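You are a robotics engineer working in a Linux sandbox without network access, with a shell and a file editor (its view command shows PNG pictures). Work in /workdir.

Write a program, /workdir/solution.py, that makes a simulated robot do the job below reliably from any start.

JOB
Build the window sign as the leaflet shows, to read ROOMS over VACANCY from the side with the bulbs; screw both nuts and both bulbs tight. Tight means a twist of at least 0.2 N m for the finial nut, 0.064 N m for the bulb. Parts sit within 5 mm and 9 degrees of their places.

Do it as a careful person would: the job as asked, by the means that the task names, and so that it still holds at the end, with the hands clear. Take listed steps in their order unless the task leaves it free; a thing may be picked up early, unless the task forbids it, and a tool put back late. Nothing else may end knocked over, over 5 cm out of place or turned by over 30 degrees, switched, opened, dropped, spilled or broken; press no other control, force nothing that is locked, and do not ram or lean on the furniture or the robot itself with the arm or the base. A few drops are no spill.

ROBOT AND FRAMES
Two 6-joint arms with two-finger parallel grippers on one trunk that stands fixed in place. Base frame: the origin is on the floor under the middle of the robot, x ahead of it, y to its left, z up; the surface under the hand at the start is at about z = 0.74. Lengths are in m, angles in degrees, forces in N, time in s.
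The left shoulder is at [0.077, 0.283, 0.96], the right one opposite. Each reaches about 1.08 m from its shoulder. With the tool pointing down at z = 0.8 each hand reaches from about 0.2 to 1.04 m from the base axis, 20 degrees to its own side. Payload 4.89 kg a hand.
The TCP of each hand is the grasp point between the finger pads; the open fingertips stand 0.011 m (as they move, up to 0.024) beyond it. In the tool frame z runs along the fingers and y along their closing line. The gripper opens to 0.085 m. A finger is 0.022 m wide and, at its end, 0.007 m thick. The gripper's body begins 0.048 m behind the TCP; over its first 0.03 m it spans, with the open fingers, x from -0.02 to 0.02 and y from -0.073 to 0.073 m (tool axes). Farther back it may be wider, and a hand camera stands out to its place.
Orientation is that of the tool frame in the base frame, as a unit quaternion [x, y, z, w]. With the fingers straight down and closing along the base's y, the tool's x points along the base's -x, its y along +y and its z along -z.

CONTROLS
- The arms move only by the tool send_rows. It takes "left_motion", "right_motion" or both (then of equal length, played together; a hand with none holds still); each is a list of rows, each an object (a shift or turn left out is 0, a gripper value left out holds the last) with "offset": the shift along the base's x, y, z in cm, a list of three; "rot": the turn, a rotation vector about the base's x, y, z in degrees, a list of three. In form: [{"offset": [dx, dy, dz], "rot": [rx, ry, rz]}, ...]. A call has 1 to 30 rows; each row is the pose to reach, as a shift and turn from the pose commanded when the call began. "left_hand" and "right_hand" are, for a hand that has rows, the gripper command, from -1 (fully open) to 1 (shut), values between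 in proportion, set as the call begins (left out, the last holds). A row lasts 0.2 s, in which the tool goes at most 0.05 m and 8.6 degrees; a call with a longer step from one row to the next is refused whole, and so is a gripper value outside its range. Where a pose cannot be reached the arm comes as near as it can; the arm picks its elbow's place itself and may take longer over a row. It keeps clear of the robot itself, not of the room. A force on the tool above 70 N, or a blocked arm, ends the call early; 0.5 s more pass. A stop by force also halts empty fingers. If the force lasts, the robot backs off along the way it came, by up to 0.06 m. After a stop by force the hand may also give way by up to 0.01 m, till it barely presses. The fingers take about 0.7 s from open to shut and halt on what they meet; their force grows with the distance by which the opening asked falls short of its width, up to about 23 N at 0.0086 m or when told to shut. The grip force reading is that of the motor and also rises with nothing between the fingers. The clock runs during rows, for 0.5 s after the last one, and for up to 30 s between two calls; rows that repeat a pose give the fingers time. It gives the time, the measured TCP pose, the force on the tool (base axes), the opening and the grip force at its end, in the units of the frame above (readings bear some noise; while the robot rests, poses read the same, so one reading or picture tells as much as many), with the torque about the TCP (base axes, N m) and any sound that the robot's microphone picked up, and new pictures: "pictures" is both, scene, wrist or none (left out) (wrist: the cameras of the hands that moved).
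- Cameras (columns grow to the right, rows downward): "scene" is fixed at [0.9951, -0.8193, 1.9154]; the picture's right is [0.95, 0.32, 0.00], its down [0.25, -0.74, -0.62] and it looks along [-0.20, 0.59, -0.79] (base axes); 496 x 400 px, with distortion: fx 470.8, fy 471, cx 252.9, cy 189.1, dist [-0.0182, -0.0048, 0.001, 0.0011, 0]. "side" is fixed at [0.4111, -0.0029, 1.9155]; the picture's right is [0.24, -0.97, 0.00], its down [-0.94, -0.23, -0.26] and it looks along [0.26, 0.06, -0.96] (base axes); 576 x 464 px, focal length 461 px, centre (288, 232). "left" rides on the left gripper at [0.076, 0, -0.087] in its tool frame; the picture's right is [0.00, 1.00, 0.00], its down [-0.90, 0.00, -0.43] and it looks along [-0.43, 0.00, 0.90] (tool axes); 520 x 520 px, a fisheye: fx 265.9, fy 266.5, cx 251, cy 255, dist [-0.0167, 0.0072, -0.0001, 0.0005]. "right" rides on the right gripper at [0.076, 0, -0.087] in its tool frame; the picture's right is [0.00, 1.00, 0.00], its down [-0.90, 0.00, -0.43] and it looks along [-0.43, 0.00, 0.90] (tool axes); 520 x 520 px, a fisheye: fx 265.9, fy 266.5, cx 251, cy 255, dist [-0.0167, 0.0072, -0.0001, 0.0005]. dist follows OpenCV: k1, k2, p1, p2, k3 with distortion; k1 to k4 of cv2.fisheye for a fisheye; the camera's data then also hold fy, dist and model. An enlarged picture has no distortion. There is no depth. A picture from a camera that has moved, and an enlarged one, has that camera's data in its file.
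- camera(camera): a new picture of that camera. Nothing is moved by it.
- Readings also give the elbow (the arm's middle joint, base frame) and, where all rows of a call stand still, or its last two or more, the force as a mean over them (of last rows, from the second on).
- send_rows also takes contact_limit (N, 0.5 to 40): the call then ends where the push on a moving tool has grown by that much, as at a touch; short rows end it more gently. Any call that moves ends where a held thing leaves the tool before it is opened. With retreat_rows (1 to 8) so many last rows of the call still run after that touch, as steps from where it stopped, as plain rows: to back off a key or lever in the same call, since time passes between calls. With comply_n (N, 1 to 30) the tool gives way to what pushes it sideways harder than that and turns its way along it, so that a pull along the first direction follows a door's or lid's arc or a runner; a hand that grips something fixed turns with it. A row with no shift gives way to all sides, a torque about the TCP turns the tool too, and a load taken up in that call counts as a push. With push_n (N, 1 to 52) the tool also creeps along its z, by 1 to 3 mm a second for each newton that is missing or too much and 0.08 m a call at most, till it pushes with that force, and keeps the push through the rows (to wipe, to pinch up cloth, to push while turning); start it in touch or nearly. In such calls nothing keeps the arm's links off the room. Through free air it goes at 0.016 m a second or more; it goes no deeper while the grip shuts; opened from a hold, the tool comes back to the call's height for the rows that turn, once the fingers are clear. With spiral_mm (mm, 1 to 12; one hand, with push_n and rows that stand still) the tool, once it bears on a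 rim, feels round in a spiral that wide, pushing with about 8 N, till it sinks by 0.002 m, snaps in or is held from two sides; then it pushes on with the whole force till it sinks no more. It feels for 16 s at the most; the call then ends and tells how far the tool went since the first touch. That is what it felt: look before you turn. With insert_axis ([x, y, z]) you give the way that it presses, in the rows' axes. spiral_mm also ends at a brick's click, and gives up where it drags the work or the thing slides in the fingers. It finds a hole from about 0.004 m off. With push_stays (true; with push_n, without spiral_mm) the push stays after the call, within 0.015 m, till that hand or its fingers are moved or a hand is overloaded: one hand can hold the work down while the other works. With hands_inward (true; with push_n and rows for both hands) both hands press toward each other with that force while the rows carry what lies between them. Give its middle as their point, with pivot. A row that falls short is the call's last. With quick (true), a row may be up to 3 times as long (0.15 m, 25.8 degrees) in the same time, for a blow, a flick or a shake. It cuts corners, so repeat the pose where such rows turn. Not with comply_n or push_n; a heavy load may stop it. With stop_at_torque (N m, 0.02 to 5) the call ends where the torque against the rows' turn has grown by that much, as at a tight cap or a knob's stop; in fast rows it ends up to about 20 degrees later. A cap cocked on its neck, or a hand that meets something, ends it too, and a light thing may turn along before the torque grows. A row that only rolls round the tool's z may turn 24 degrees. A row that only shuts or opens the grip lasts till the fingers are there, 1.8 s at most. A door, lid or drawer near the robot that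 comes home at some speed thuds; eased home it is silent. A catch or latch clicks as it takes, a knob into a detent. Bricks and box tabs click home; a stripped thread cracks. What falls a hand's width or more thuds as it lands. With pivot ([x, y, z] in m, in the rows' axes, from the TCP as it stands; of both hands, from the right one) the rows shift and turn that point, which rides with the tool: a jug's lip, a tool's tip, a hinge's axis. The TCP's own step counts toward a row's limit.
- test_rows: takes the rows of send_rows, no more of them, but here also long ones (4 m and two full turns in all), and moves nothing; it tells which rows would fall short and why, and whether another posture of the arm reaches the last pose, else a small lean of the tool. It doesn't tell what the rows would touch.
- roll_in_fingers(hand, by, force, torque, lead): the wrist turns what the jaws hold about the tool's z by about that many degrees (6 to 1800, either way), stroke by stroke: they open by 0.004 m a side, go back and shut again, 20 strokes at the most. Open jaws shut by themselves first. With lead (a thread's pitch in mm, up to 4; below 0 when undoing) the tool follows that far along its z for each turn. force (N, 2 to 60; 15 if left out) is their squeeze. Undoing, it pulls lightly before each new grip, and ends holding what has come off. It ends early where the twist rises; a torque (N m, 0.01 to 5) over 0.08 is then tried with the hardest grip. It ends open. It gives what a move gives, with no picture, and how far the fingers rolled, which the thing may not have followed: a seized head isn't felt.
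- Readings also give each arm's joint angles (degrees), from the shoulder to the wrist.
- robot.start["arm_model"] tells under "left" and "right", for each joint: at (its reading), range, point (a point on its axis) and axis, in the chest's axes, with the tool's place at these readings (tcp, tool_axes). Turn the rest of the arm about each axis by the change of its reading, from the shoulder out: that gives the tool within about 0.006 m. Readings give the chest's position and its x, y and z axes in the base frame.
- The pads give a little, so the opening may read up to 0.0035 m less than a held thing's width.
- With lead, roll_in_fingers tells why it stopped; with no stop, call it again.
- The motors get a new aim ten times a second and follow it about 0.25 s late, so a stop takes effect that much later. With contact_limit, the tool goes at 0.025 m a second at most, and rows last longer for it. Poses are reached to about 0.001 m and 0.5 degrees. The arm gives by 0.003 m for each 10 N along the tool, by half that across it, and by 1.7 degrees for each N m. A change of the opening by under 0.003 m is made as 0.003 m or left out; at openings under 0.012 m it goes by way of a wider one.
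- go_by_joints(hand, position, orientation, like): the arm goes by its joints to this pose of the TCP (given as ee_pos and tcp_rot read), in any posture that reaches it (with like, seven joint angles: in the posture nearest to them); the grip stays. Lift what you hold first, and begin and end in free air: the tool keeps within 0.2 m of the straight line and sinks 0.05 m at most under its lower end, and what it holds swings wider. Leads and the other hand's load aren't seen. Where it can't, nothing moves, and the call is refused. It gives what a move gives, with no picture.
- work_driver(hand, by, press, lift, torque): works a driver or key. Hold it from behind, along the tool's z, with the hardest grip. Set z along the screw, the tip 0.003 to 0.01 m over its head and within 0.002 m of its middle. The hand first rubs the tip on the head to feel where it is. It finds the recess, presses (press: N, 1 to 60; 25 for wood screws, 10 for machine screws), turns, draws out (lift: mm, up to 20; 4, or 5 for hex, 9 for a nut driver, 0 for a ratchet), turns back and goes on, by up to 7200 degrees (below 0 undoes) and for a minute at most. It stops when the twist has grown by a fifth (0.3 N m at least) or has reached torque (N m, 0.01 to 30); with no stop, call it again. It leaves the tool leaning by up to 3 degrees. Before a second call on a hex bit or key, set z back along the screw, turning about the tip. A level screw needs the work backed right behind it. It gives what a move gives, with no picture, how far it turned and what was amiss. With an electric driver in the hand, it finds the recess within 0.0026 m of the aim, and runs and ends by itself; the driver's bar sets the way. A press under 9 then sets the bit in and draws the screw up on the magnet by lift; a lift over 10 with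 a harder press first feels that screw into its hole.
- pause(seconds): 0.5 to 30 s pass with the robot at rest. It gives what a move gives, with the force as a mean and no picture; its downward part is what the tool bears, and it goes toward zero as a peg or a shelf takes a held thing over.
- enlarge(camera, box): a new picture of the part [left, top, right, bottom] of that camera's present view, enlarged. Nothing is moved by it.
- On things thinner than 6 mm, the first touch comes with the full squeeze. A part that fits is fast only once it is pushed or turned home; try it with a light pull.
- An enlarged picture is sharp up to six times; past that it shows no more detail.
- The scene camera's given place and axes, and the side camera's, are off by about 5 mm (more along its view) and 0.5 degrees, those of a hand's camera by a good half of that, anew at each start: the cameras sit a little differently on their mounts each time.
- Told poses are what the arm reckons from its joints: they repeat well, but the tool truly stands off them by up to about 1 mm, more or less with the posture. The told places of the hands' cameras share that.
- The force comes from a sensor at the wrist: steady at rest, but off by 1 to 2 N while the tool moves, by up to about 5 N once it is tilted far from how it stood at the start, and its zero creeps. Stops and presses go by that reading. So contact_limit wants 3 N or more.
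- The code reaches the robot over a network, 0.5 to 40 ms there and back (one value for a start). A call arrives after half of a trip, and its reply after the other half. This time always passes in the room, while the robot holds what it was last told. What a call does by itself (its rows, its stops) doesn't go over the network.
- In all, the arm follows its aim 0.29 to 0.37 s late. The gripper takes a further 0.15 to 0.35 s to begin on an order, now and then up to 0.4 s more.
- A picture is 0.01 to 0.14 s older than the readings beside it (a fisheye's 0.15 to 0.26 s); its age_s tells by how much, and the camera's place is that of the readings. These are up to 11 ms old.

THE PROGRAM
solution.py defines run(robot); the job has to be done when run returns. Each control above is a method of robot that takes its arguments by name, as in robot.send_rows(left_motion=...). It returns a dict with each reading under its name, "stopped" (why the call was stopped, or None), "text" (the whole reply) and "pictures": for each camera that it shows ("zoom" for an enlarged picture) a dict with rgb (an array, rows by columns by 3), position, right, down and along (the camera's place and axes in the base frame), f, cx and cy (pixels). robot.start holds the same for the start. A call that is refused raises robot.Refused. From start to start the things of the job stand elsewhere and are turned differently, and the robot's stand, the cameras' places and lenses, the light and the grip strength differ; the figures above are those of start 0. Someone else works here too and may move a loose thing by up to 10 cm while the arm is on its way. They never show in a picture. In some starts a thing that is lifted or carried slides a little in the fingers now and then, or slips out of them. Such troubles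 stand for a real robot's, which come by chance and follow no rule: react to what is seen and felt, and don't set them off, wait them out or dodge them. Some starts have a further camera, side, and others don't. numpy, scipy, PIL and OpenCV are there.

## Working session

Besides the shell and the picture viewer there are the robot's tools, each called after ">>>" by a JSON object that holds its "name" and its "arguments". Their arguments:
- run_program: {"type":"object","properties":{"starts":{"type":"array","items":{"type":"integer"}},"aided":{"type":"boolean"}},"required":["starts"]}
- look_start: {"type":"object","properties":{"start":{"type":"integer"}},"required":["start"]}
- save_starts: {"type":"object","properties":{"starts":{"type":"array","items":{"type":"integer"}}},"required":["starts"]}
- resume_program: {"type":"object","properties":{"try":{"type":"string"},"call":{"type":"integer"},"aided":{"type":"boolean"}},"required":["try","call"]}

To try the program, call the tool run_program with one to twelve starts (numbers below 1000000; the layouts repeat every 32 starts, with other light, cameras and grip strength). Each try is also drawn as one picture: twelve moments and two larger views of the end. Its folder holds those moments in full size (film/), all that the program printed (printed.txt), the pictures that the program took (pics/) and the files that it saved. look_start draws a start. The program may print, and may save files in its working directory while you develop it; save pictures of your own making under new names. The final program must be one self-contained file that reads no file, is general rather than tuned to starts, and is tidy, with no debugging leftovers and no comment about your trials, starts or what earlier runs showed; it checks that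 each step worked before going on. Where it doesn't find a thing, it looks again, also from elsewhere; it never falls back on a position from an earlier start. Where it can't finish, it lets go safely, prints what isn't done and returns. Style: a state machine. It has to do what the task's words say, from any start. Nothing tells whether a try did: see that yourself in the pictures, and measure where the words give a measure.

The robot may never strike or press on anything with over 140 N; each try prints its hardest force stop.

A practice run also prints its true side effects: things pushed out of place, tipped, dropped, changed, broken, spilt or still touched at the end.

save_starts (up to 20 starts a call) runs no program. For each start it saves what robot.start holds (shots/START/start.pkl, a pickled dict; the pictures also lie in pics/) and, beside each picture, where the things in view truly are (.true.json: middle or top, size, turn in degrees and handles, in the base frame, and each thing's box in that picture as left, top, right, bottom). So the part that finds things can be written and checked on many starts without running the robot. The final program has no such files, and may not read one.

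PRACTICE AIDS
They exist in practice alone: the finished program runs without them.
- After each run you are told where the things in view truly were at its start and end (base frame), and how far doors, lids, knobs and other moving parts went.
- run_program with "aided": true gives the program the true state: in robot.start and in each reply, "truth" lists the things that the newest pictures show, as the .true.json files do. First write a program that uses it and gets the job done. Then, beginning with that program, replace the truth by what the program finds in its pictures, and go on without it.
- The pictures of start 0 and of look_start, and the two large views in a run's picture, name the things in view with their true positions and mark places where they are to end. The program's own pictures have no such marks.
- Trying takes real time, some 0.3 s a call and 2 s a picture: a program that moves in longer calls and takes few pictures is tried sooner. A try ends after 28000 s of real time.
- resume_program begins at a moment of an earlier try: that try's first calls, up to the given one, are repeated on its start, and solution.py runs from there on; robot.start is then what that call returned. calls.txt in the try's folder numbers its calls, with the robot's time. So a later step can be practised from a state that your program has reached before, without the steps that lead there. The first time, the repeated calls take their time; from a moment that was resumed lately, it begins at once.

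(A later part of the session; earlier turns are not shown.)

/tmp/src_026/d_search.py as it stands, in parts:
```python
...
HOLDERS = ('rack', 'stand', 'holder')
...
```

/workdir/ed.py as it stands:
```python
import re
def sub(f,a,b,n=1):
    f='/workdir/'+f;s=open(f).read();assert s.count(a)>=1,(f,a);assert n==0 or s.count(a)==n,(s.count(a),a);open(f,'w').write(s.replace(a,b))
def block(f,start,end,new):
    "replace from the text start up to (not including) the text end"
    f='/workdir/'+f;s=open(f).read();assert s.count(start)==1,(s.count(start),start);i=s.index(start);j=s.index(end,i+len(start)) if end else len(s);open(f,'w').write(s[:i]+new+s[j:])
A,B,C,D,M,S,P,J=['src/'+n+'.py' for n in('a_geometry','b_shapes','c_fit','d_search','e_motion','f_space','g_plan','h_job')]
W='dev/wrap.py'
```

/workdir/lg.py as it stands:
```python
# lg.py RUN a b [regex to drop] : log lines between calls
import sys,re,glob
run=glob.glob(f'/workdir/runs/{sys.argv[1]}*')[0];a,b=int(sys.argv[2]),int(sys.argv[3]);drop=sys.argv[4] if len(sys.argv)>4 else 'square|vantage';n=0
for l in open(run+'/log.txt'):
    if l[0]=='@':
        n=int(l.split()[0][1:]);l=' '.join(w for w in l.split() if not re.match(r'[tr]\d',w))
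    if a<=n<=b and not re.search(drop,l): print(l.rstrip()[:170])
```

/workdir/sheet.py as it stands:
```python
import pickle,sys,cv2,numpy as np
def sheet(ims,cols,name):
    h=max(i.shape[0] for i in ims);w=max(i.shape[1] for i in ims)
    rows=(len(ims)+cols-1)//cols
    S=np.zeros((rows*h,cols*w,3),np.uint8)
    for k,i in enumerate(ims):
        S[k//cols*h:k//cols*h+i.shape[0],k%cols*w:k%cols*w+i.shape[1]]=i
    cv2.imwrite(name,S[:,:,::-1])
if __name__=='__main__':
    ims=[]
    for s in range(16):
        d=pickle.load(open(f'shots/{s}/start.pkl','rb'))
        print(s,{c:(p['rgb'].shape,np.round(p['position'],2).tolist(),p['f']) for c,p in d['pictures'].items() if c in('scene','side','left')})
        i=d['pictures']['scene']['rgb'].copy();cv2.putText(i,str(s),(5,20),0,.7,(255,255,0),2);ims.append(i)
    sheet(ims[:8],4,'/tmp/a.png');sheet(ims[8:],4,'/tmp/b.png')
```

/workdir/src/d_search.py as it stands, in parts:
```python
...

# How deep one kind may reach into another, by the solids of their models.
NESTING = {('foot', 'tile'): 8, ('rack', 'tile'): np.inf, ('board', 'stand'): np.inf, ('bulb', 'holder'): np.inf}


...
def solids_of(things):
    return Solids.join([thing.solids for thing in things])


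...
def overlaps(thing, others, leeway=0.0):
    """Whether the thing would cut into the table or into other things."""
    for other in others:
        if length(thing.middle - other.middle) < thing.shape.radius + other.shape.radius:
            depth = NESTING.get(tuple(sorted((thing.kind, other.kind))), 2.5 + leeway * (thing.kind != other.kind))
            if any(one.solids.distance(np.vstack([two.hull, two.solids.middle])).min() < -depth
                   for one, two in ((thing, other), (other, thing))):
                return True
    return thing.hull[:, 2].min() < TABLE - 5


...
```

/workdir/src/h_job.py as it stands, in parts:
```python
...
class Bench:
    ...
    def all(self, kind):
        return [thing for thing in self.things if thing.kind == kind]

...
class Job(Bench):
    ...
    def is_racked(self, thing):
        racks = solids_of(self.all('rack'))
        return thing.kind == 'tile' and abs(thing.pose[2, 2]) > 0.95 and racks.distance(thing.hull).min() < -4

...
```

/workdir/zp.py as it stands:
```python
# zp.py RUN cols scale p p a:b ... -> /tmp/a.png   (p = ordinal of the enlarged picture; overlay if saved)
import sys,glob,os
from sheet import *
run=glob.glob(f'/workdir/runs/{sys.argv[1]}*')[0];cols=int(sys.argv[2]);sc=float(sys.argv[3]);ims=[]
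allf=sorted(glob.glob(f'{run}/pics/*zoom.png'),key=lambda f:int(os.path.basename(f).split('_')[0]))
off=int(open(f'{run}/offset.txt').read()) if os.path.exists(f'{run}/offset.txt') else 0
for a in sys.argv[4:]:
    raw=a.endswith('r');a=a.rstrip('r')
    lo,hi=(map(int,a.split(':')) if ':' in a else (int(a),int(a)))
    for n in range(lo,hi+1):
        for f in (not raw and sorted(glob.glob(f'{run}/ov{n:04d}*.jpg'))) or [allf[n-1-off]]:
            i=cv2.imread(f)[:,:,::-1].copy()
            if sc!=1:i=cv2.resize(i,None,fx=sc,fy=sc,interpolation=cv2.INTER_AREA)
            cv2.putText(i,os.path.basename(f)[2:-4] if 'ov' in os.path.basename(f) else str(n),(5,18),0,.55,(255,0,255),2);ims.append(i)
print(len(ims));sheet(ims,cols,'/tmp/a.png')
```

>>> {"name": "run_program", "arguments": {"starts": [141,161,163,165,168,171], "aided": true}}

```text
start 141: the program ran to its end; ended at 829 s after 378 calls; force stops 0; side effects: none; picture: runs/034_start141/film.png
truly, at the start (base frame, m): sign foot middle [0.693, -0.026, 0.803], turned -89.0 degrees; letter v tile middle [0.708, 0.451, 0.772], turned 123.0 degrees; letter a tile middle [0.483, 0.214, 0.772], turned -43.0 degrees; letter c tile middle [0.65, 0.25, 0.772], turned 171.0 degrees; letter a tile middle [0.575, 0.455, 0.772], turned -14.0 degrees; letter n tile middle [0.835, 0.218, 0.772], turned 112.0 degrees; letter c tile middle [0.671, 0.296, 0.772], turned 83.0 degrees; letter y tile middle [0.497, 0.398, 0.772], turned 118.0 degrees; top rail middle [0.538, -0.025, 0.75], turned -109.0 degrees; rooms board middle [0.768, -0.385, 0.786], turned -90.0 degrees; pillar middle [0.827, -0.306, 0.773], turned 137.0 degrees; pillar middle [0.68, -0.267, 0.773], turned -160.0 degrees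; finial nut middle [0.814, -0.074, 0.754], turned -38.0 degrees; bulb middle [0.699, -0.324, 0.752], turned 133.0 degrees; finial nut middle [0.624, -0.547, 0.754], turned 69.0 degrees; bulb middle [0.839, -0.375, 0.752], turned -77.0 degrees
truly, at the end (base frame, m): sign foot middle [0.693, -0.026, 0.803], turned -89.0 degrees; letter v tile middle [0.708, 0.451, 0.772], turned 123.0 degrees; letter a tile middle [0.712, -0.026, 0.8], turned -89.0 degrees; letter c tile middle [0.65, 0.25, 0.772], turned 171.0 degrees; letter a tile middle [0.711, 0.064, 0.8], turned -90.0 degrees; letter n tile middle [0.835, 0.218, 0.772], turned 112.0 degrees; letter c tile middle [0.671, 0.296, 0.772], turned 83.0 degrees; letter y tile middle [0.596, 0.015, 0.747], turned -22.0 degrees; top rail middle [0.537, -0.025, 0.75], turned -109.0 degrees; rooms board middle [0.768, -0.385, 0.786], turned -90.0 degrees; pillar middle [0.827, -0.306, 0.773], turned 137.0 degrees; pillar middle [0.68, -0.267, 0.773], turned -160.0 degrees; finial nut middle [0.814, -0.074, 0.754], turned -38.0 degrees; bulb middle [0.662, -0.208, 0.801], turned 67.0 degrees; finial nut middle [0.624, -0.547, 0.754], turned 69.0 degrees; bulb middle [0.659, 0.156, 0.801], turned -131.0 degrees
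[75] approach: dropped (injected)
[266] approach: dropped (injected)
[372] Stopping: there is nowhere to put the tile
[372] put_down: there is nowhere to put the tile
[378] Not done: tile V, tile C, tile N, tile C, tile Y, left pillar, right pillar, rail, left nut, right nut, board
real 714 calls 378 pics 131

start 161: the program ran to its end; ended at 1847 s after 936 calls; force stops 0; side effects: none; picture: runs/034_start161/film.png
truly, at the start (base frame, m): sign foot middle [0.735, 0.077, 0.803], turned -89.0 degrees; letter v tile middle [0.858, 0.446, 0.772], turned 94.0 degrees; letter a tile middle [0.912, 0.205, 0.772], turned -165.0 degrees; letter c tile middle [0.763, 0.54, 0.772], turned -171.0 degrees; letter a tile middle [0.686, 0.373, 0.772], turned -175.0 degrees; letter n tile middle [0.555, 0.302, 0.772], turned -110.0 degrees; letter c tile middle [0.506, 0.093, 0.772], turned -66.0 degrees; letter y tile middle [0.913, 0.481, 0.772], turned -78.0 degrees; top rail middle [0.603, 0.013, 0.75], turned -80.0 degrees; rooms board middle [0.885, -0.224, 0.786], turned -116.0 degrees; pillar middle [0.533, -0.344, 0.773], turned -147.0 degrees; pillar middle [0.702, -0.229, 0.773], turned -152.0 degrees; finial nut middle [0.537, -0.22, 0.754], turned 28.0 degrees; bulb middle [0.86, -0.412, 0.752], turned 91.0 degrees; finial nut middle [0.58, -0.295, 0.754], turned -173.0 degrees; bulb middle [0.789, -0.313, 0.752], turned 41.0 degrees
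truly, at the end (base frame, m): sign foot middle [0.735, 0.077, 0.803], turned -89.0 degrees; letter v tile middle [0.751, 0.212, 0.8], turned -89.0 degrees; letter a tile middle [0.754, 0.077, 0.8], turned -89.0 degrees; letter c tile middle [0.753, 0.122, 0.8], turned -89.0 degrees; letter a tile middle [0.751, 0.167, 0.8], turned -89.0 degrees; letter n tile middle [0.754, 0.033, 0.8], turned -89.0 degrees; letter c tile middle [0.755, -0.013, 0.8], turned -89.0 degrees; letter y tile middle [0.756, -0.058, 0.8], turned -89.0 degrees; top rail middle [0.755, 0.077, 0.844], turned -89.0 degrees; rooms board middle [0.755, 0.078, 0.883], turned -88.0 degrees; pillar middle [0.76, -0.105, 0.801], turned 175.0 degrees; pillar middle [0.751, 0.259, 0.801], turned -157.0 degrees; finial nut middle [0.759, -0.105, 0.876], turned 32.0 degrees; bulb middle [0.699, 0.258, 0.801], turned -173.0 degrees; finial nut middle [0.751, 0.259, 0.876], turned -114.0 degrees; bulb middle [0.707, -0.106, 0.801], turned 161.0 degrees
[80] approach: dropped (injected)
[279] approach: dropped (injected)
[334] approach: dropped (injected)
[480] approach: dropped (injected)
[580] approach: dropped (injected)
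[642] approach: dropped (injected)
[733] approach: dropped (injected)
[762] pick: stopped in row 1 (left hand): the force on the tool changed by as much as was asked; the commanded pose now lies on the row's line, as far along
[790] pick: stopped in row 1 (left hand): the force on the tool changed by as much as was asked; the commanded pose now lies on the row's line, as far along
[818] pick: stopped in row 1 (left hand): the force on the tool changed by as much as was asked; the commanded pose now lies on the row's line, as far along
[837] pick: stopped in row 1 (left hand): the force on the tool changed by as much as was asked; the commanded pose now lies on the row's line, as far along
[856] pick: stopped in row 1 (left hand): the force on the tool changed by as much as was asked; the commanded pose now lies on the row's line, as far along
[875] pick: stopped in row 1 (left hand): the force on the tool changed by as much as was asked; the commanded pose now lies on the row's line, as far along
[895] pick: stopped in row 1 (left hand): the force on the tool changed by as much as was asked; the commanded pose now lies on the row's line, as far along
[936] The sign is built.
real 1364 calls 936 pics 326

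start 163: the program ran to its end; ended at 3790 s after 1526 calls; force stops 0; side effects: sign board was dropped, not set down; sign nut was dropped, not set down; sign rail was dropped, not set down; picture: runs/034_start163/film.png
truly, at the start (base frame, m): sign foot middle [0.793, -0.078, 0.803], turned -94.0 degrees; letter v tile middle [0.842, 0.404, 0.772], turned 125.0 degrees; letter a tile middle [0.69, 0.193, 0.772], turned -9.0 degrees; letter c tile middle [0.683, 0.24, 0.772], turned 157.0 degrees; letter a tile middle [0.963, 0.069, 0.772], turned -135.0 degrees; letter n tile middle [0.86, 0.317, 0.772], turned -90.0 degrees; letter c tile middle [0.899, 0.105, 0.772], turned 112.0 degrees; letter y tile middle [0.699, 0.354, 0.772], turned 164.0 degrees; top rail middle [0.541, -0.17, 0.75], turned 90.0 degrees; rooms board middle [0.821, -0.422, 0.786], turned -96.0 degrees; pillar middle [0.904, -0.37, 0.773], turned 158.0 degrees; pillar middle [0.609, -0.392, 0.773], turned -25.0 degrees; finial nut middle [0.659, -0.147, 0.754], turned -66.0 degrees; bulb middle [0.625, -0.212, 0.752], turned 106.0 degrees; finial nut middle [0.667, -0.01, 0.754], turned -58.0 degrees; bulb middle [0.716, -0.384, 0.752], turned -175.0 degrees
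truly, at the end (base frame, m): sign foot middle [0.793, -0.079, 0.803], turned -95.0 degrees; letter v tile middle [0.823, 0.054, 0.8], turned -95.0 degrees; letter a tile middle [0.819, 0.01, 0.8], turned -95.0 degrees; letter c tile middle [0.816, -0.035, 0.8], turned -95.0 degrees; letter a tile middle [0.812, -0.081, 0.8], turned -95.0 degrees; letter n tile middle [0.808, -0.125, 0.8], turned -94.0 degrees; letter c tile middle [0.805, -0.169, 0.8], turned -95.0 degrees; letter y tile middle [0.797, -0.214, 0.8], turned -95.0 degrees; top rail middle [0.813, -0.08, 0.844], turned 85.0 degrees; rooms board middle [0.891, -0.24, 0.744], turned -97.0 degrees; pillar middle [0.828, 0.101, 0.801], turned 100.0 degrees; pillar middle [0.798, -0.261, 0.801], turned -100.0 degrees; finial nut middle [0.828, 0.101, 0.876], turned -44.0 degrees; bulb middle [0.747, -0.257, 0.801], turned 122.0 degrees; finial nut middle [0.798, -0.262, 0.876], turned 88.0 degrees; bulb middle [0.776, 0.106, 0.801], turned 146.0 degrees
[109] approach: dropped (injected)
[274] approach: dropped (injected)
[394] approach: dropped (injected)
[623] approach: dropped (injected)
[632] inspect: the right pillar does not sit
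[728] approach: dropped (injected)
[848] approach: dropped (injected)
[1009] approach: dropped (injected)
[1526] halted
real 2663 calls 1526 pics 493

start 165: the program ran to its end; ended at 2163 s after 995 calls; force stops 0; side effects: none; picture: runs/034_start165/film.png
truly, at the start (base frame, m): sign foot middle [0.768, 0.06, 0.803], turned -90.0 degrees; letter v tile middle [0.603, 0.257, 0.772], turned -87.0 degrees; letter a tile middle [0.639, 0.135, 0.772], turned -105.0 degrees; letter c tile middle [0.534, 0.414, 0.772], turned 137.0 degrees; letter a tile middle [0.918, 0.157, 0.772], turned -102.0 degrees; letter n tile middle [0.684, 0.538, 0.772], turned 158.0 degrees; letter c tile middle [0.868, 0.363, 0.772], turned 124.0 degrees; letter y tile middle [0.918, 0.225, 0.772], turned -180.0 degrees; top rail middle [0.535, -0.026, 0.75], turned 86.0 degrees; rooms board middle [0.881, -0.229, 0.786], turned -98.0 degrees; pillar middle [0.969, -0.347, 0.773], turned 63.0 degrees; pillar middle [0.915, -0.057, 0.773], turned 151.0 degrees; finial nut middle [0.632, -0.182, 0.754], turned 71.0 degrees; bulb middle [0.654, -0.426, 0.752], turned -103.0 degrees; finial nut middle [0.598, -0.445, 0.754], turned 4.0 degrees; bulb middle [0.617, -0.014, 0.752], turned -54.0 degrees
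truly, at the end (base frame, m): sign foot middle [0.768, 0.06, 0.803], turned -90.0 degrees; letter v tile middle [0.787, 0.194, 0.8], turned -90.0 degrees; letter a tile middle [0.787, 0.149, 0.8], turned -90.0 degrees; letter c tile middle [0.637, -0.011, 0.747], turned -69.0 degrees; letter a tile middle [0.787, 0.06, 0.8], turned -90.0 degrees; letter n tile middle [0.787, 0.014, 0.8], turned -90.0 degrees; letter c tile middle [0.787, -0.03, 0.8], turned -90.0 degrees; letter y tile middle [0.786, -0.075, 0.8], turned -90.0 degrees; top rail middle [0.613, 0.076, 0.765], turned -90.0 degrees; rooms board middle [0.881, -0.229, 0.786], turned -98.0 degrees; pillar middle [0.788, 0.241, 0.801], turned 70.0 degrees; pillar middle [0.788, -0.122, 0.801], turned 7.0 degrees; finial nut middle [0.632, -0.182, 0.754], turned 71.0 degrees; bulb middle [0.736, -0.122, 0.801], turned -65.0 degrees; finial nut middle [0.598, -0.445, 0.754], turned 4.0 degrees; bulb middle [0.736, 0.242, 0.801], turned -62.0 degrees
[106] approach: dropped (injected)
[246] approach: dropped (injected)
[344] deliver: the tile cannot be made out in the fingers
[457] approach: dropped (injected)
[467] inspect: the tile Y does not sit
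[662] set_down: the tile cannot be made out in the fingers
[742] approach: dropped (injected)
[751] inspect: the right pillar does not sit
[873] approach: dropped (injected)
[890] pick: the rail is not where it was
[907] pick: the rail is not where it was
[923] pick: the rail is not where it was
[988] Stopping: there is nowhere to put the rail
[988] put_down: there is nowhere to put the rail
[995] Not done: rail, left nut, right nut, board
real 1621 calls 995 pics 328

start 168: the program ran to its end; ended at 711 s after 218 calls; force stops 0; side effects: none; picture: runs/034_start168/film.png
truly, at the start (base frame, m): sign foot middle [0.808, -0.136, 0.803], turned -91.0 degrees; letter v tile middle [0.604, -0.077, 0.772], turned -118.0 degrees; letter a tile middle [0.679, 0.303, 0.772], turned -75.0 degrees; letter c tile middle [0.689, 0.194, 0.772], turned -10.0 degrees; letter a tile middle [0.865, 0.294, 0.772], turned -79.0 degrees; letter n tile middle [0.535, 0.307, 0.772], turned -7.0 degrees; letter c tile middle [0.896, 0.193, 0.772], turned 67.0 degrees; letter y tile middle [0.662, 0.409, 0.772], turned 16.0 degrees; top rail middle [0.539, -0.123, 0.75], turned -93.0 degrees; rooms board middle [0.94, -0.5, 0.786], turned -106.0 degrees; pillar middle [0.598, -0.161, 0.773], turned -177.0 degrees; pillar middle [0.596, -0.359, 0.773], turned 115.0 degrees; finial nut middle [0.655, -0.629, 0.754], turned 47.0 degrees; bulb middle [0.694, -0.322, 0.752], turned -38.0 degrees; finial nut middle [0.518, -0.359, 0.754], turned -6.0 degrees; bulb middle [0.823, -0.453, 0.752], turned -147.0 degrees
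truly, at the end (base frame, m): sign foot middle [0.808, -0.136, 0.803], turned -91.0 degrees; letter v tile middle [0.604, -0.077, 0.772], turned -118.0 degrees; letter a tile middle [0.679, 0.303, 0.772], turned -75.0 degrees; letter c tile middle [0.689, 0.194, 0.772], turned -10.0 degrees; letter a tile middle [0.865, 0.294, 0.772], turned -79.0 degrees; letter n tile middle [0.535, 0.307, 0.772], turned -7.0 degrees; letter c tile middle [0.896, 0.193, 0.772], turned 67.0 degrees; letter y tile middle [0.662, 0.409, 0.772], turned 16.0 degrees; top rail middle [0.539, -0.123, 0.75], turned -93.0 degrees; rooms board middle [0.94, -0.5, 0.786], turned -106.0 degrees; pillar middle [0.598, -0.161, 0.773], turned -177.0 degrees; pillar middle [0.596, -0.359, 0.773], turned 115.0 degrees; finial nut middle [0.655, -0.629, 0.754], turned 47.0 degrees; bulb middle [0.694, -0.322, 0.752], turned -38.0 degrees; finial nut middle [0.518, -0.359, 0.754], turned -6.0 degrees; bulb middle [0.823, -0.453, 0.752], turned -147.0 degrees
[217] Stopping: not found: board
[218] Not done: left bulb, right bulb, tile V, tile A, tile C, tile A, tile N, tile C, tile Y, left pillar, right pillar, rail, left nut, right nut, board
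real 886 calls 218 pics 86

start 171: the program ran to its end; ended at 2522 s after 1117 calls; force stops 0; side effects: none; picture: runs/034_start171/film.png
truly, at the start (base frame, m): sign foot middle [0.837, 0.026, 0.803], turned -87.0 degrees; letter v tile middle [0.913, 0.295, 0.772], turned -11.0 degrees; letter a tile middle [0.737, 0.063, 0.772], turned 97.0 degrees; letter c tile middle [0.601, 0.407, 0.772], turned -170.0 degrees; letter a tile middle [0.583, 0.349, 0.772], turned 118.0 degrees; letter n tile middle [0.736, 0.241, 0.772], turned 118.0 degrees; letter c tile middle [0.952, -0.083, 0.772], turned -177.0 degrees; letter y tile middle [0.917, 0.407, 0.772], turned -140.0 degrees; top rail middle [0.649, -0.051, 0.75], turned -94.0 degrees; rooms board middle [0.866, -0.323, 0.786], turned -91.0 degrees; pillar middle [0.956, -0.229, 0.773], turned -156.0 degrees; pillar middle [0.572, -0.277, 0.773], turned 13.0 degrees; finial nut middle [0.672, -0.328, 0.754], turned 141.0 degrees; bulb middle [0.79, -0.397, 0.752], turned -28.0 degrees; finial nut middle [0.563, -0.158, 0.754], turned 45.0 degrees; bulb middle [0.683, -0.452, 0.752], turned -130.0 degrees
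truly, at the end (base frame, m): sign foot middle [0.836, 0.026, 0.803], turned -87.0 degrees; letter v tile middle [0.85, 0.162, 0.8], turned -88.0 degrees; letter a tile middle [0.856, 0.028, 0.8], turned -87.0 degrees; letter c tile middle [0.854, 0.072, 0.8], turned -88.0 degrees; letter a tile middle [0.852, 0.118, 0.8], turned -88.0 degrees; letter n tile middle [0.858, -0.017, 0.8], turned -88.0 degrees; letter c tile middle [0.86, -0.062, 0.8], turned -88.0 degrees; letter y tile middle [0.861, -0.108, 0.8], turned -88.0 degrees; top rail middle [0.856, 0.027, 0.844], turned 93.0 degrees; rooms board middle [0.756, -0.032, 0.76], turned -89.0 degrees; pillar middle [0.849, 0.209, 0.801], turned 71.0 degrees; pillar middle [0.864, -0.155, 0.801], turned -51.0 degrees; finial nut middle [0.848, 0.209, 0.876], turned 151.0 degrees; bulb middle [0.796, 0.207, 0.801], turned -70.0 degrees; finial nut middle [0.865, -0.155, 0.876], turned 60.0 degrees; bulb middle [0.813, -0.157, 0.801], turned -56.0 degrees
[75] approach: dropped (injected)
[188] approach: dropped (injected)
[354] approach: dropped (injected)
[633] approach: dropped (injected)
[692] approach: dropped (injected)
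[753] approach: dropped (injected)
[801] pick: the nut is not where it was
[884] approach: dropped (injected)
[1116] Stopping: not found: board
[1117] Not done: board
real 1838 calls 1117 pics 379
```

```bash
cd /workdir; python lg.py 034_start168 0 300 | cut -c1-200 | head -50
```

```text
@0 p0 take_stock
  found foot [807.08 -138.3 802.56] [-0 -0 -91.44] 0.70 T[-0.9 -2.3 -0.4] -91/0
  found leaflet [1053.49 -90.14 871.07] [-0 -0 -99.23] 0.82
  fits (0.91,0.26)
  mount right [0.48 2.26 -1.22] [0.09 -0.13 -0.01] 12 [807.55 -137.1 739.19] -91.36 0.91
  fits (0.88,0.19)
  mount left [0.29 1.51 -1.44] [0.31 -0.05 -0.12] 11 [807.52 -137.39 739.19] -91.45 0.88
  short of board (([937 -512 786],0.50),([942 -494 786],0.48),([948 -461 786],0.25))
  found stand [777.99 205.47 747.89] [-0 0 89.98] 0.76
  found rail [538 -124.65 749.8] [-0 -0 -92.61] 0.87 T[-1 -1.6 -0.2] -93/0
  found rack [617.78 200.65 747.93] [-0 -0 90.1] 0.71
  found rack [939.32 -505.67 747.97] [-0 -0 74.15] 0.64
  found holder [637.28 -546.55 748.04] [-0 -0 -179.99] 0.88
  found tile [679.79 301.4 771.97] [-0 -0 105.09] 0.95 T[0.8 -1.6 -0] -75/0
  found tile [895.2 192 771.99] [0 -0 -112.78] 0.94 T[-0.8 -1 -0] 67/0
  found tile [865.81 292.41 771.97] [0 -0 -79.5] 0.93 T[0.8 -1.6 -0] -79/0
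  found tile [689.22 193.39 771.97] [-0 0 169.79] 0.92 T[0.2 -0.6 -0] -10/0
  found tile [535.37 306.41 771.97] [-0 -0 173.09] 0.92 T[0.4 -0.6 -0] -7/0
  found tile [661.61 408.27 771.92] [-0 -0 14.61] 0.91 T[-0.4 -0.7 -0.1] 16/0
  found tile [604.15 -78.28 771.99] [-0 -0 61.29] 0.84 T[0.1 -1.3 -0] -118/0
  found pillar [595.39 -360.8 772.95] [-0 -0 0.15] 0.94 T[-0.6 -1.8 -0] 115/0
  found pillar [596.89 -161.7 772.98] [0 -0 0.14] 0.90 T[-1.1 -0.7 -0] -177/0
  found nut [517.7 -360.73 754.34] [-0 -0 0.06] 0.88 T[-0.3 -1.7 0.3] -6/0
  found nut [654.54 -630.55 754.31] [-0 0 0.01] 0.87 T[-0.5 -1.5 0.3] 47/0
  found bulb [826.09 -460.53 752.59] [90.43 19.85 19.17] 0.87 T[3.1 -7.5 0.6] -147/93
  found bulb [699.22 -317.84 752.56] [42.72 102.73 99.2] 0.84 T[5.2 4.2 0.6] -38/93
  found board [937.69 -499.84 794.01] [-0 -0 73.78] 0.49 T[-2.3 0.2 8] -106/0
  short of board (([940 -500 785],0.87),([940 -500 785],0.85),([939 -500 794],0.32))
  found tile [1096.72 -276.61 746] [89.78 -7.39 -7.39] 0.72 T[200.7 -469.6 -26] 67/0
  found tile [777.94 228.48 788] [0 -0 -89.56] 0.66 T[88.9 34.5 16] -10/0
  found tile [966.02 -35.18 787.99] [-61.56 73.89 61.56] 0.52 T[70 -228.2 16] 67/0
  found tile [1101.45 -281.35 769.01] [-60.31 56.4 62.72] 0.58 T[205.4 -474.3 -3] 67/0
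  read A [0 0 180] 0.06 0.30
  read Y [0 0 180] 0.04 0.99
  read A [0 0 0] 0.23 0.25
  read C [0 0 180] 0.67 0.27
  read N [0 0 180] 0.61 0.22
  read Y [0 0 0] 0.54 0.28
  read V [0 0 180] 0.36 0.28
  read A [0 0 0] 0.00 0.00
@77 p29 choose
@77 p29 take_stock
  short of board ()
  found board [938.58 -497.06 794.01] [0 -0 74.63] 0.53 T[-1.4 2.9 8] -106/0
  short of board (([940 -501 785],0.87),([940 -501 785],0.86),([939 -501 794],0.37))
  read A [0 0 0] 0.09 0.27
  read A [0 0 0] 0.00 0.00
  read A [0 0 0] 0.23 0.24
  read C [0 0 0] 0.61 0.33
  read N [0 0 0] 0.59 0.25
```

```bash
cd /workdir && python - <<'E'
from ed import *
sub(D,"""# How deep one kind may reach into another, by the solids of their models.
NESTING = {('foot', 'tile'): 8, ('rack', 'tile'): np.inf, ('board', 'stand'): np.inf, ('bulb', 'holder'): np.inf}
""","""HOLDERS = ('rack', 'stand', 'holder')

# How deep one kind may reach into the solids of another; the wooden holders are easily taken for each other.
NESTING = {frozenset(pair): np.inf for pair in itertools.product(('tile', 'board', 'bulb'), HOLDERS)}
NESTING[frozenset(('tile', 'foot'))] = 8.0
""")
sub(D,"NESTING.get(tuple(sorted((thing.kind, other.kind))),","NESTING.get(frozenset((thing.kind, other.kind)),")
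sub(J,"racks = solids_of(self.all('rack'))","racks = solids_of([thing for thing in self.things if thing.kind in HOLDERS])")
E
python lg.py 034_start141 262 400 | cut -c1-200 | head -70
```

```text
@263 p93 deliver tile Y
@263 p93 approach tile Y
  SOUND (heard: thud)
  TRUE 265 letter y tile [607 56 747] -22.00 90
  note DROP tile Y [611.04 8.34 892.07]
!! approach: dropped (injected)
@266 p93 recover tile Y
  gone ()
  short of tile (([612 42 778],0.45),([588 49 772],0.33),([613 65 772],0.33))
  found tile [605.7 56.71 745.94] [22.19 115.45 115.02] 0.88 T[-1.3 0.7 -1.1] -22/90
  found tile [823.38 211.31 784.6] [0.77 -2.64 115.15] 0.74 T[-11.6 -6.7 12.6] 112/0
  found tile [600.77 56.73 773.99] [19.89 116.79 116.79] 0.43 T[-6.2 0.7 27] -22/90
  found tile [605.92 56.47 745.87] [22.38 115.24 115.24] 0.91 T[-1.1 0.5 -1.1] -22/90
@283 p100 choose tile Y
@283 p100 examine tile
  refit tile [575.05 455.72 772] [-0.13 0.55 -0.14] [-0 0 0.85] 0.97 T[-0.1 1.3 -0.1] -14/0
  read A [0 0 180] 0.00 0.00
  refit tile [574.92 456.27 771.86] [-0.11 -0.15 0.23] [0 0 0.08] 0.97 T[-0.2 1.1 0.1] -14/0
  read A [0 0 0] 0.00 0.00
@289 p103 plan tile
  plan left None 0.72 pick (-13.59,[0 0 -0]) place [848 330 740] (0.00,[0 -0 0]) [0 0 36]
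@289 p103 pick tile
  refit tile [574.81 456.12 772.09] [-0.03 -0.24 -0.29] [-0 -0 -0.19] 0.98 T[-0.2 0.9 -0.2] -14/0
  shut 13.50 [0.2 -0.8 -0.4] 37.70
  regard [-0.55 0.96 -0.82] [0.32 -0.14 -0.01] 0.97 0.97 13.50
@297 p105 deliver tile
@297 p105 set_down tile
  regard [0.06 0.03 -0.26] [0.05 -0.06 -0.02] 0.96 0.96 13.50
@306 p107 choose tile
@306 p107 examine tile
  refit tile [848 330 772] [-0.62 -0.22 -0.54] [0 0 -0.17] 0.93 T[-0.6 1.8 -0.5] 0/0
  read A [0 0 0] 0.39 0.08
@310 p109 plan tile A
  plan left tile A 1.51 pick (-0.17,[0 0 -0]) place [711.26 64.56 767.17] (-89.44,[-0 0.02 0]) [0 0 36]
@310 p109 pick tile A
  refit tile [847.38 329.78 771.46] [0.23 0.26 -0.25] [-0 0 0.18] 0.98 T[-0.4 2 -0.8] 0/0
  shut 13.50 [0.3 -0.3 0.1] 37.50
  regard [-1.18 0.81 -1.05] [0.44 -0.13 -0] 0.91 0.91 13.50
@318 p111 deliver tile A
@318 p111 approach tile A
  regard [0.21 0.1 -0.56] [0.09 0.03 -0.11] 0.97 0.97 13.50
  sight foot [-0.02 -0.13 0.05] -0.05 0.70
@322 p113 insert tile A
  regard [0.04 -0 -0.04] [-0.01 -0.09 -0.07] 0.96 0.96 13.50
  regard [0.11 0.04 -0.13] [-0.04 -0.1 -0.02] 0.97 0.97 13.50
  sight foot [0.01 -0.02 0.1] -0.02 0.71
  peck 0 [0.84 -0.42 -15.81] [-0.1 -0 -0.1]
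  lowered -0.15 [-0.42 -0.14] [-0.02 0.02 -0.16] [0 -0.9 -0.9] [0.12 -0.01 0]
  regard [0.07 0.02 -0.07] [-0.04 0.04 -0.01] 0.97 0.97 13.50
  height 0.57
@331 p116 inspect tile A
  gauge tile A [-0.22 -0.12 -0.42] [-0.15 -0.14 -0.15] 0.92
@334 p118 choose tile A
@334 p118 examine tile
  refit tile [605.92 56.47 745.87] [0.52 0.06 -0.37] [0 0 0.02] 0.86 T[-0.6 0.5 -1.5] -22/90
  read Y [0 0 180] 0.77 0.14
@338 p120 plan tile Y
  note plan B None 90.00
@338 p120 draw_out tile Y
  note drag [-11.65 -43.47 0] left 0 1.16 [-0.1 -0.6 1.9]
  gone ()
  short of tile (([587 31 778],0.33),([579 11 772],0.32),([610 23 772],0.32))
  found tile [595.08 15.7 751.75] [98.23 -24.61 -9.85] 0.74 T[-0.9 1.7 4.8] -22/90
  found tile [861.43 -35.44 792.75] [29.09 -44.09 -106.45] 0.45 T[149.4 -9.4 -7.3] -89/0
  found tile [587.95 20.04 773.99] [89.09 -14.96 -14.96] 0.43 T[-8.1 6 27] -22/90
  found tile [595.51 15.17 745.8] [22.42 115.22 115.22] 0.94 T[-0.5 1.2 -1.2] -22/90
@360 p127 choose tile Y
@360 p127 examine tile
  refit tile [595.51 15.17 745.8] [0.5 0.04 -0.31] [-0 0 -0] 0.90 T[0 1.2 -1.5] -22/90
  read Y [0 0 180] 0.80 0.12
```

```bash
cd /workdir && python lg.py 034_start141 363 400 | cut -c1-200 | head -20; python zp.py 034_start141 3 0.8 129:131
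```

```text
@364 p129 plan tile Y
  note plan B (left,64.00,90.00) 90.00
@364 p129 pick tile Y
  refit tile [596.01 15.21 745.49] [0.06 -0.22 0.08] [-0 0 0.02] 0.91 T[0.1 1 -1.4] -22/90
  shut 64.00 [0.5 -0.8 -0.6] 37.20
  regard [-0.21 0.17 -0.61] [0.09 0 -0.11] 0.94 0.94 64.00
@372 p131 deliver tile Y
!! Stopping: there is nowhere to put the tile
!! put_down: there is nowhere to put the tile
!! Not done: tile V, tile C, tile N, tile C, tile Y, left pillar, right pillar, rail, left nut, right nut, board
3
```

View /tmp/a.png

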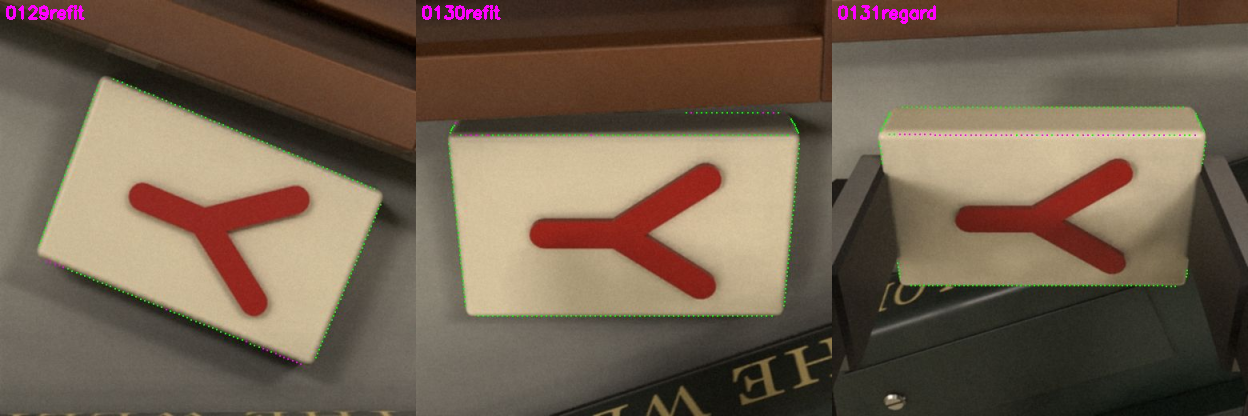

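```bash
cd /workdir && python lg.py 034_start165 244 700 'square|vantage|sight|peck|round|height|lowered|approach|insert' | cut -c1-170 | awk 'NR<=62'
```

```text
@246 p85 recover tile A
  gone ()
  short of tile (([687 34 772],0.34),([687 53 778],0.31),([667 36 772],0.30))
  found tile [669.33 53.35 747.05] [86.51 30.97 33.33] 0.87 T[-0.7 0.4 0] -139/90
  found tile [906.28 214.22 788] [0 0 3.51] 0.57 T[-11.7 -10.8 16] -180/0
  found tile [993.43 81.91 826.48] [-29.57 -131.64 -112.87] 0.55 T[75.4 -75.1 54.5] -102/0
  found tile [669.56 52.89 746.2] [85.78 32.13 32.13] 0.98 T[-0.4 -0.1 -0.8] -139/90
@264 p92 choose tile A
@264 p92 examine tile
  refit tile [669.56 52.89 746.2] [-0.14 0.28 0.24] [-0 -0 -0.01] 0.96 T[-0.6 0.2 -0.6] -139/90
  read A [0 0 0] 0.00 0.00
  refit tile [669.41 53.18 746.45] [0.03 0.07 0.24] [-0 0 0.01] 0.96 T[-0.6 0.3 -0.3] -139/90
  read A [0 0 0] 0.00 0.00
@270 p95 plan tile
  plan right None 137.24 pick (131.07,[22.62 19.71 -0]) place [737 -240 740] (-90.00,[60 -0 0]) [0 3.46 16]
@270 p95 pick tile
  refit tile [669.44 53.25 746.68] [-0.08 -0.39 0.1] [0 0 -0.02] 0.97 T[-0.6 -0.1 -0.2] -139/90
  shut 40.10 [-0.7 -0.9 1.9] 26.30
  regard [0.97 0.33 -0.45] [-0.03 0.01 0.05] 0.96 0.96 40.10
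@279 p97 deliver tile
@279 p97 set_down tile
  regard [0.09 -0.01 -0.1] [-0.04 0.06 0.03] 0.98 0.98 40.10
@290 p99 choose tile
@290 p99 examine tile
  refit tile [737 -240 772] [-0.52 0.77 0.12] [-0 -0 0.53] 0.98 T[-0.5 -0.2 0.1] 0/180
  read A [0 180 0] 0.77 0.06
@294 p101 plan tile A
  note plan B (right,13.00,90.00) 180.00
@294 p101 pick tile A
  refit tile [736.48 -239.23 772.12] [-0.35 -0.16 -0.12] [0 0 -0.47] 0.97 T[-0.9 -0.4 -0] 0/180
  shut 13.70 [-0.4 -2.1 0.5] 26.40
  regard [-0.06 -0.64 -0.15] [-0.07 0.05 -0.02] 0.96 0.96 13.70
@303 p103 deliver tile A
@303 p103 set_down tile A
  regard [-0.12 0.13 0.07] [-0.01 -0.02 0.03] 0.91 0.91 13.70
@312 p105 choose tile A
@312 p105 examine tile A
  refit tile [737 -240 760] [-0.46 0.36 -0.31] [-0 0 0.11] 0.94 T[-0.5 -0.6 -0.3] 91/90
  read A [0 0 0] 0.67 0.08
@316 p107 plan tile A
  plan right tile A 104.65 pick (0.11,[-0.06 30 0]) place [788.74 150.23 766.89] (90.00,[59.98 0 -0]) [3.46 0 46]
@316 p107 pick tile A
  refit tile [736.54 -239.64 759.69] [-0.67 -0.28 -0.27] [0 -0 -0.08] 0.98 T[-1.1 -0.9 -0.6] 91/90
  shut 12.00 [-0.7 -2.3 1] 26.90
  regard [0.18 0.39 -0.46] [0.02 0.04 0.01] 0.97 0.97 12.00
@324 p109 deliver tile A
  regard [0.35 -0 -0.08] [0.03 -0.02 -0.05] 0.95 0.95 12.00
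  regard [-0.05 0.01 -0.09] [-0 0.01 0] 0.80 0.80 12.00
  regard [-0.01 0 -0.01] [-0 0 0] 0.75 0.75 12.00
  regard [-0.7 0 -0.68] [-0 0.09 0] 0.75 0.75 12.00
@341 p114 deliver tile A
  regard [0.07 -0 0.07] [-0 -0.01 0] 0.09 0.09 12.00
!! deliver: the tile cannot be made out in the fingers
@344 p115 recover tile A
  gone ()
@356 p119 deliver tile A
  regard [0.52 -1.48 0.24] [-0.06 -0.05 -0.06] 0.34 0.34 12.00
  glance [1.41 -0.56 0.87] [0.01 0.47 -0.01] 0.98 31.75 49.77 T[-0.5 1.7 -0.3] 0/50
  regard [-0.54 -1.56 -0.85] [-0.05 0 -0.1] 0.39 0.39 12.00
@362 p122 set_down tile A
  regard [-0.01 -0.12 -0.04] [-0.04 -0.02 0.05] 0.39 0.39 12.00
  gone ()
```

```bash
cd /workdir && ls && wc -l src/*.py && ls -d runs/* 2>/dev/null | tail -5
```

```text
build.py
dev
ds.py
dv.py
ed.py
lg.py
pics
runs
sheet.py
shots
sm.py
solution.py
src
start0
tr.py
zp.py
zs.py
   147 src/a_geometry.py
   250 src/b_shapes.py
   259 src/c_fit.py
   308 src/d_search.py
   154 src/e_motion.py
    98 src/f_space.py
   169 src/g_plan.py
  1003 src/h_job.py
  2388 total
runs/034_start161
runs/034_start163
runs/034_start165
runs/034_start168
runs/034_start171
```

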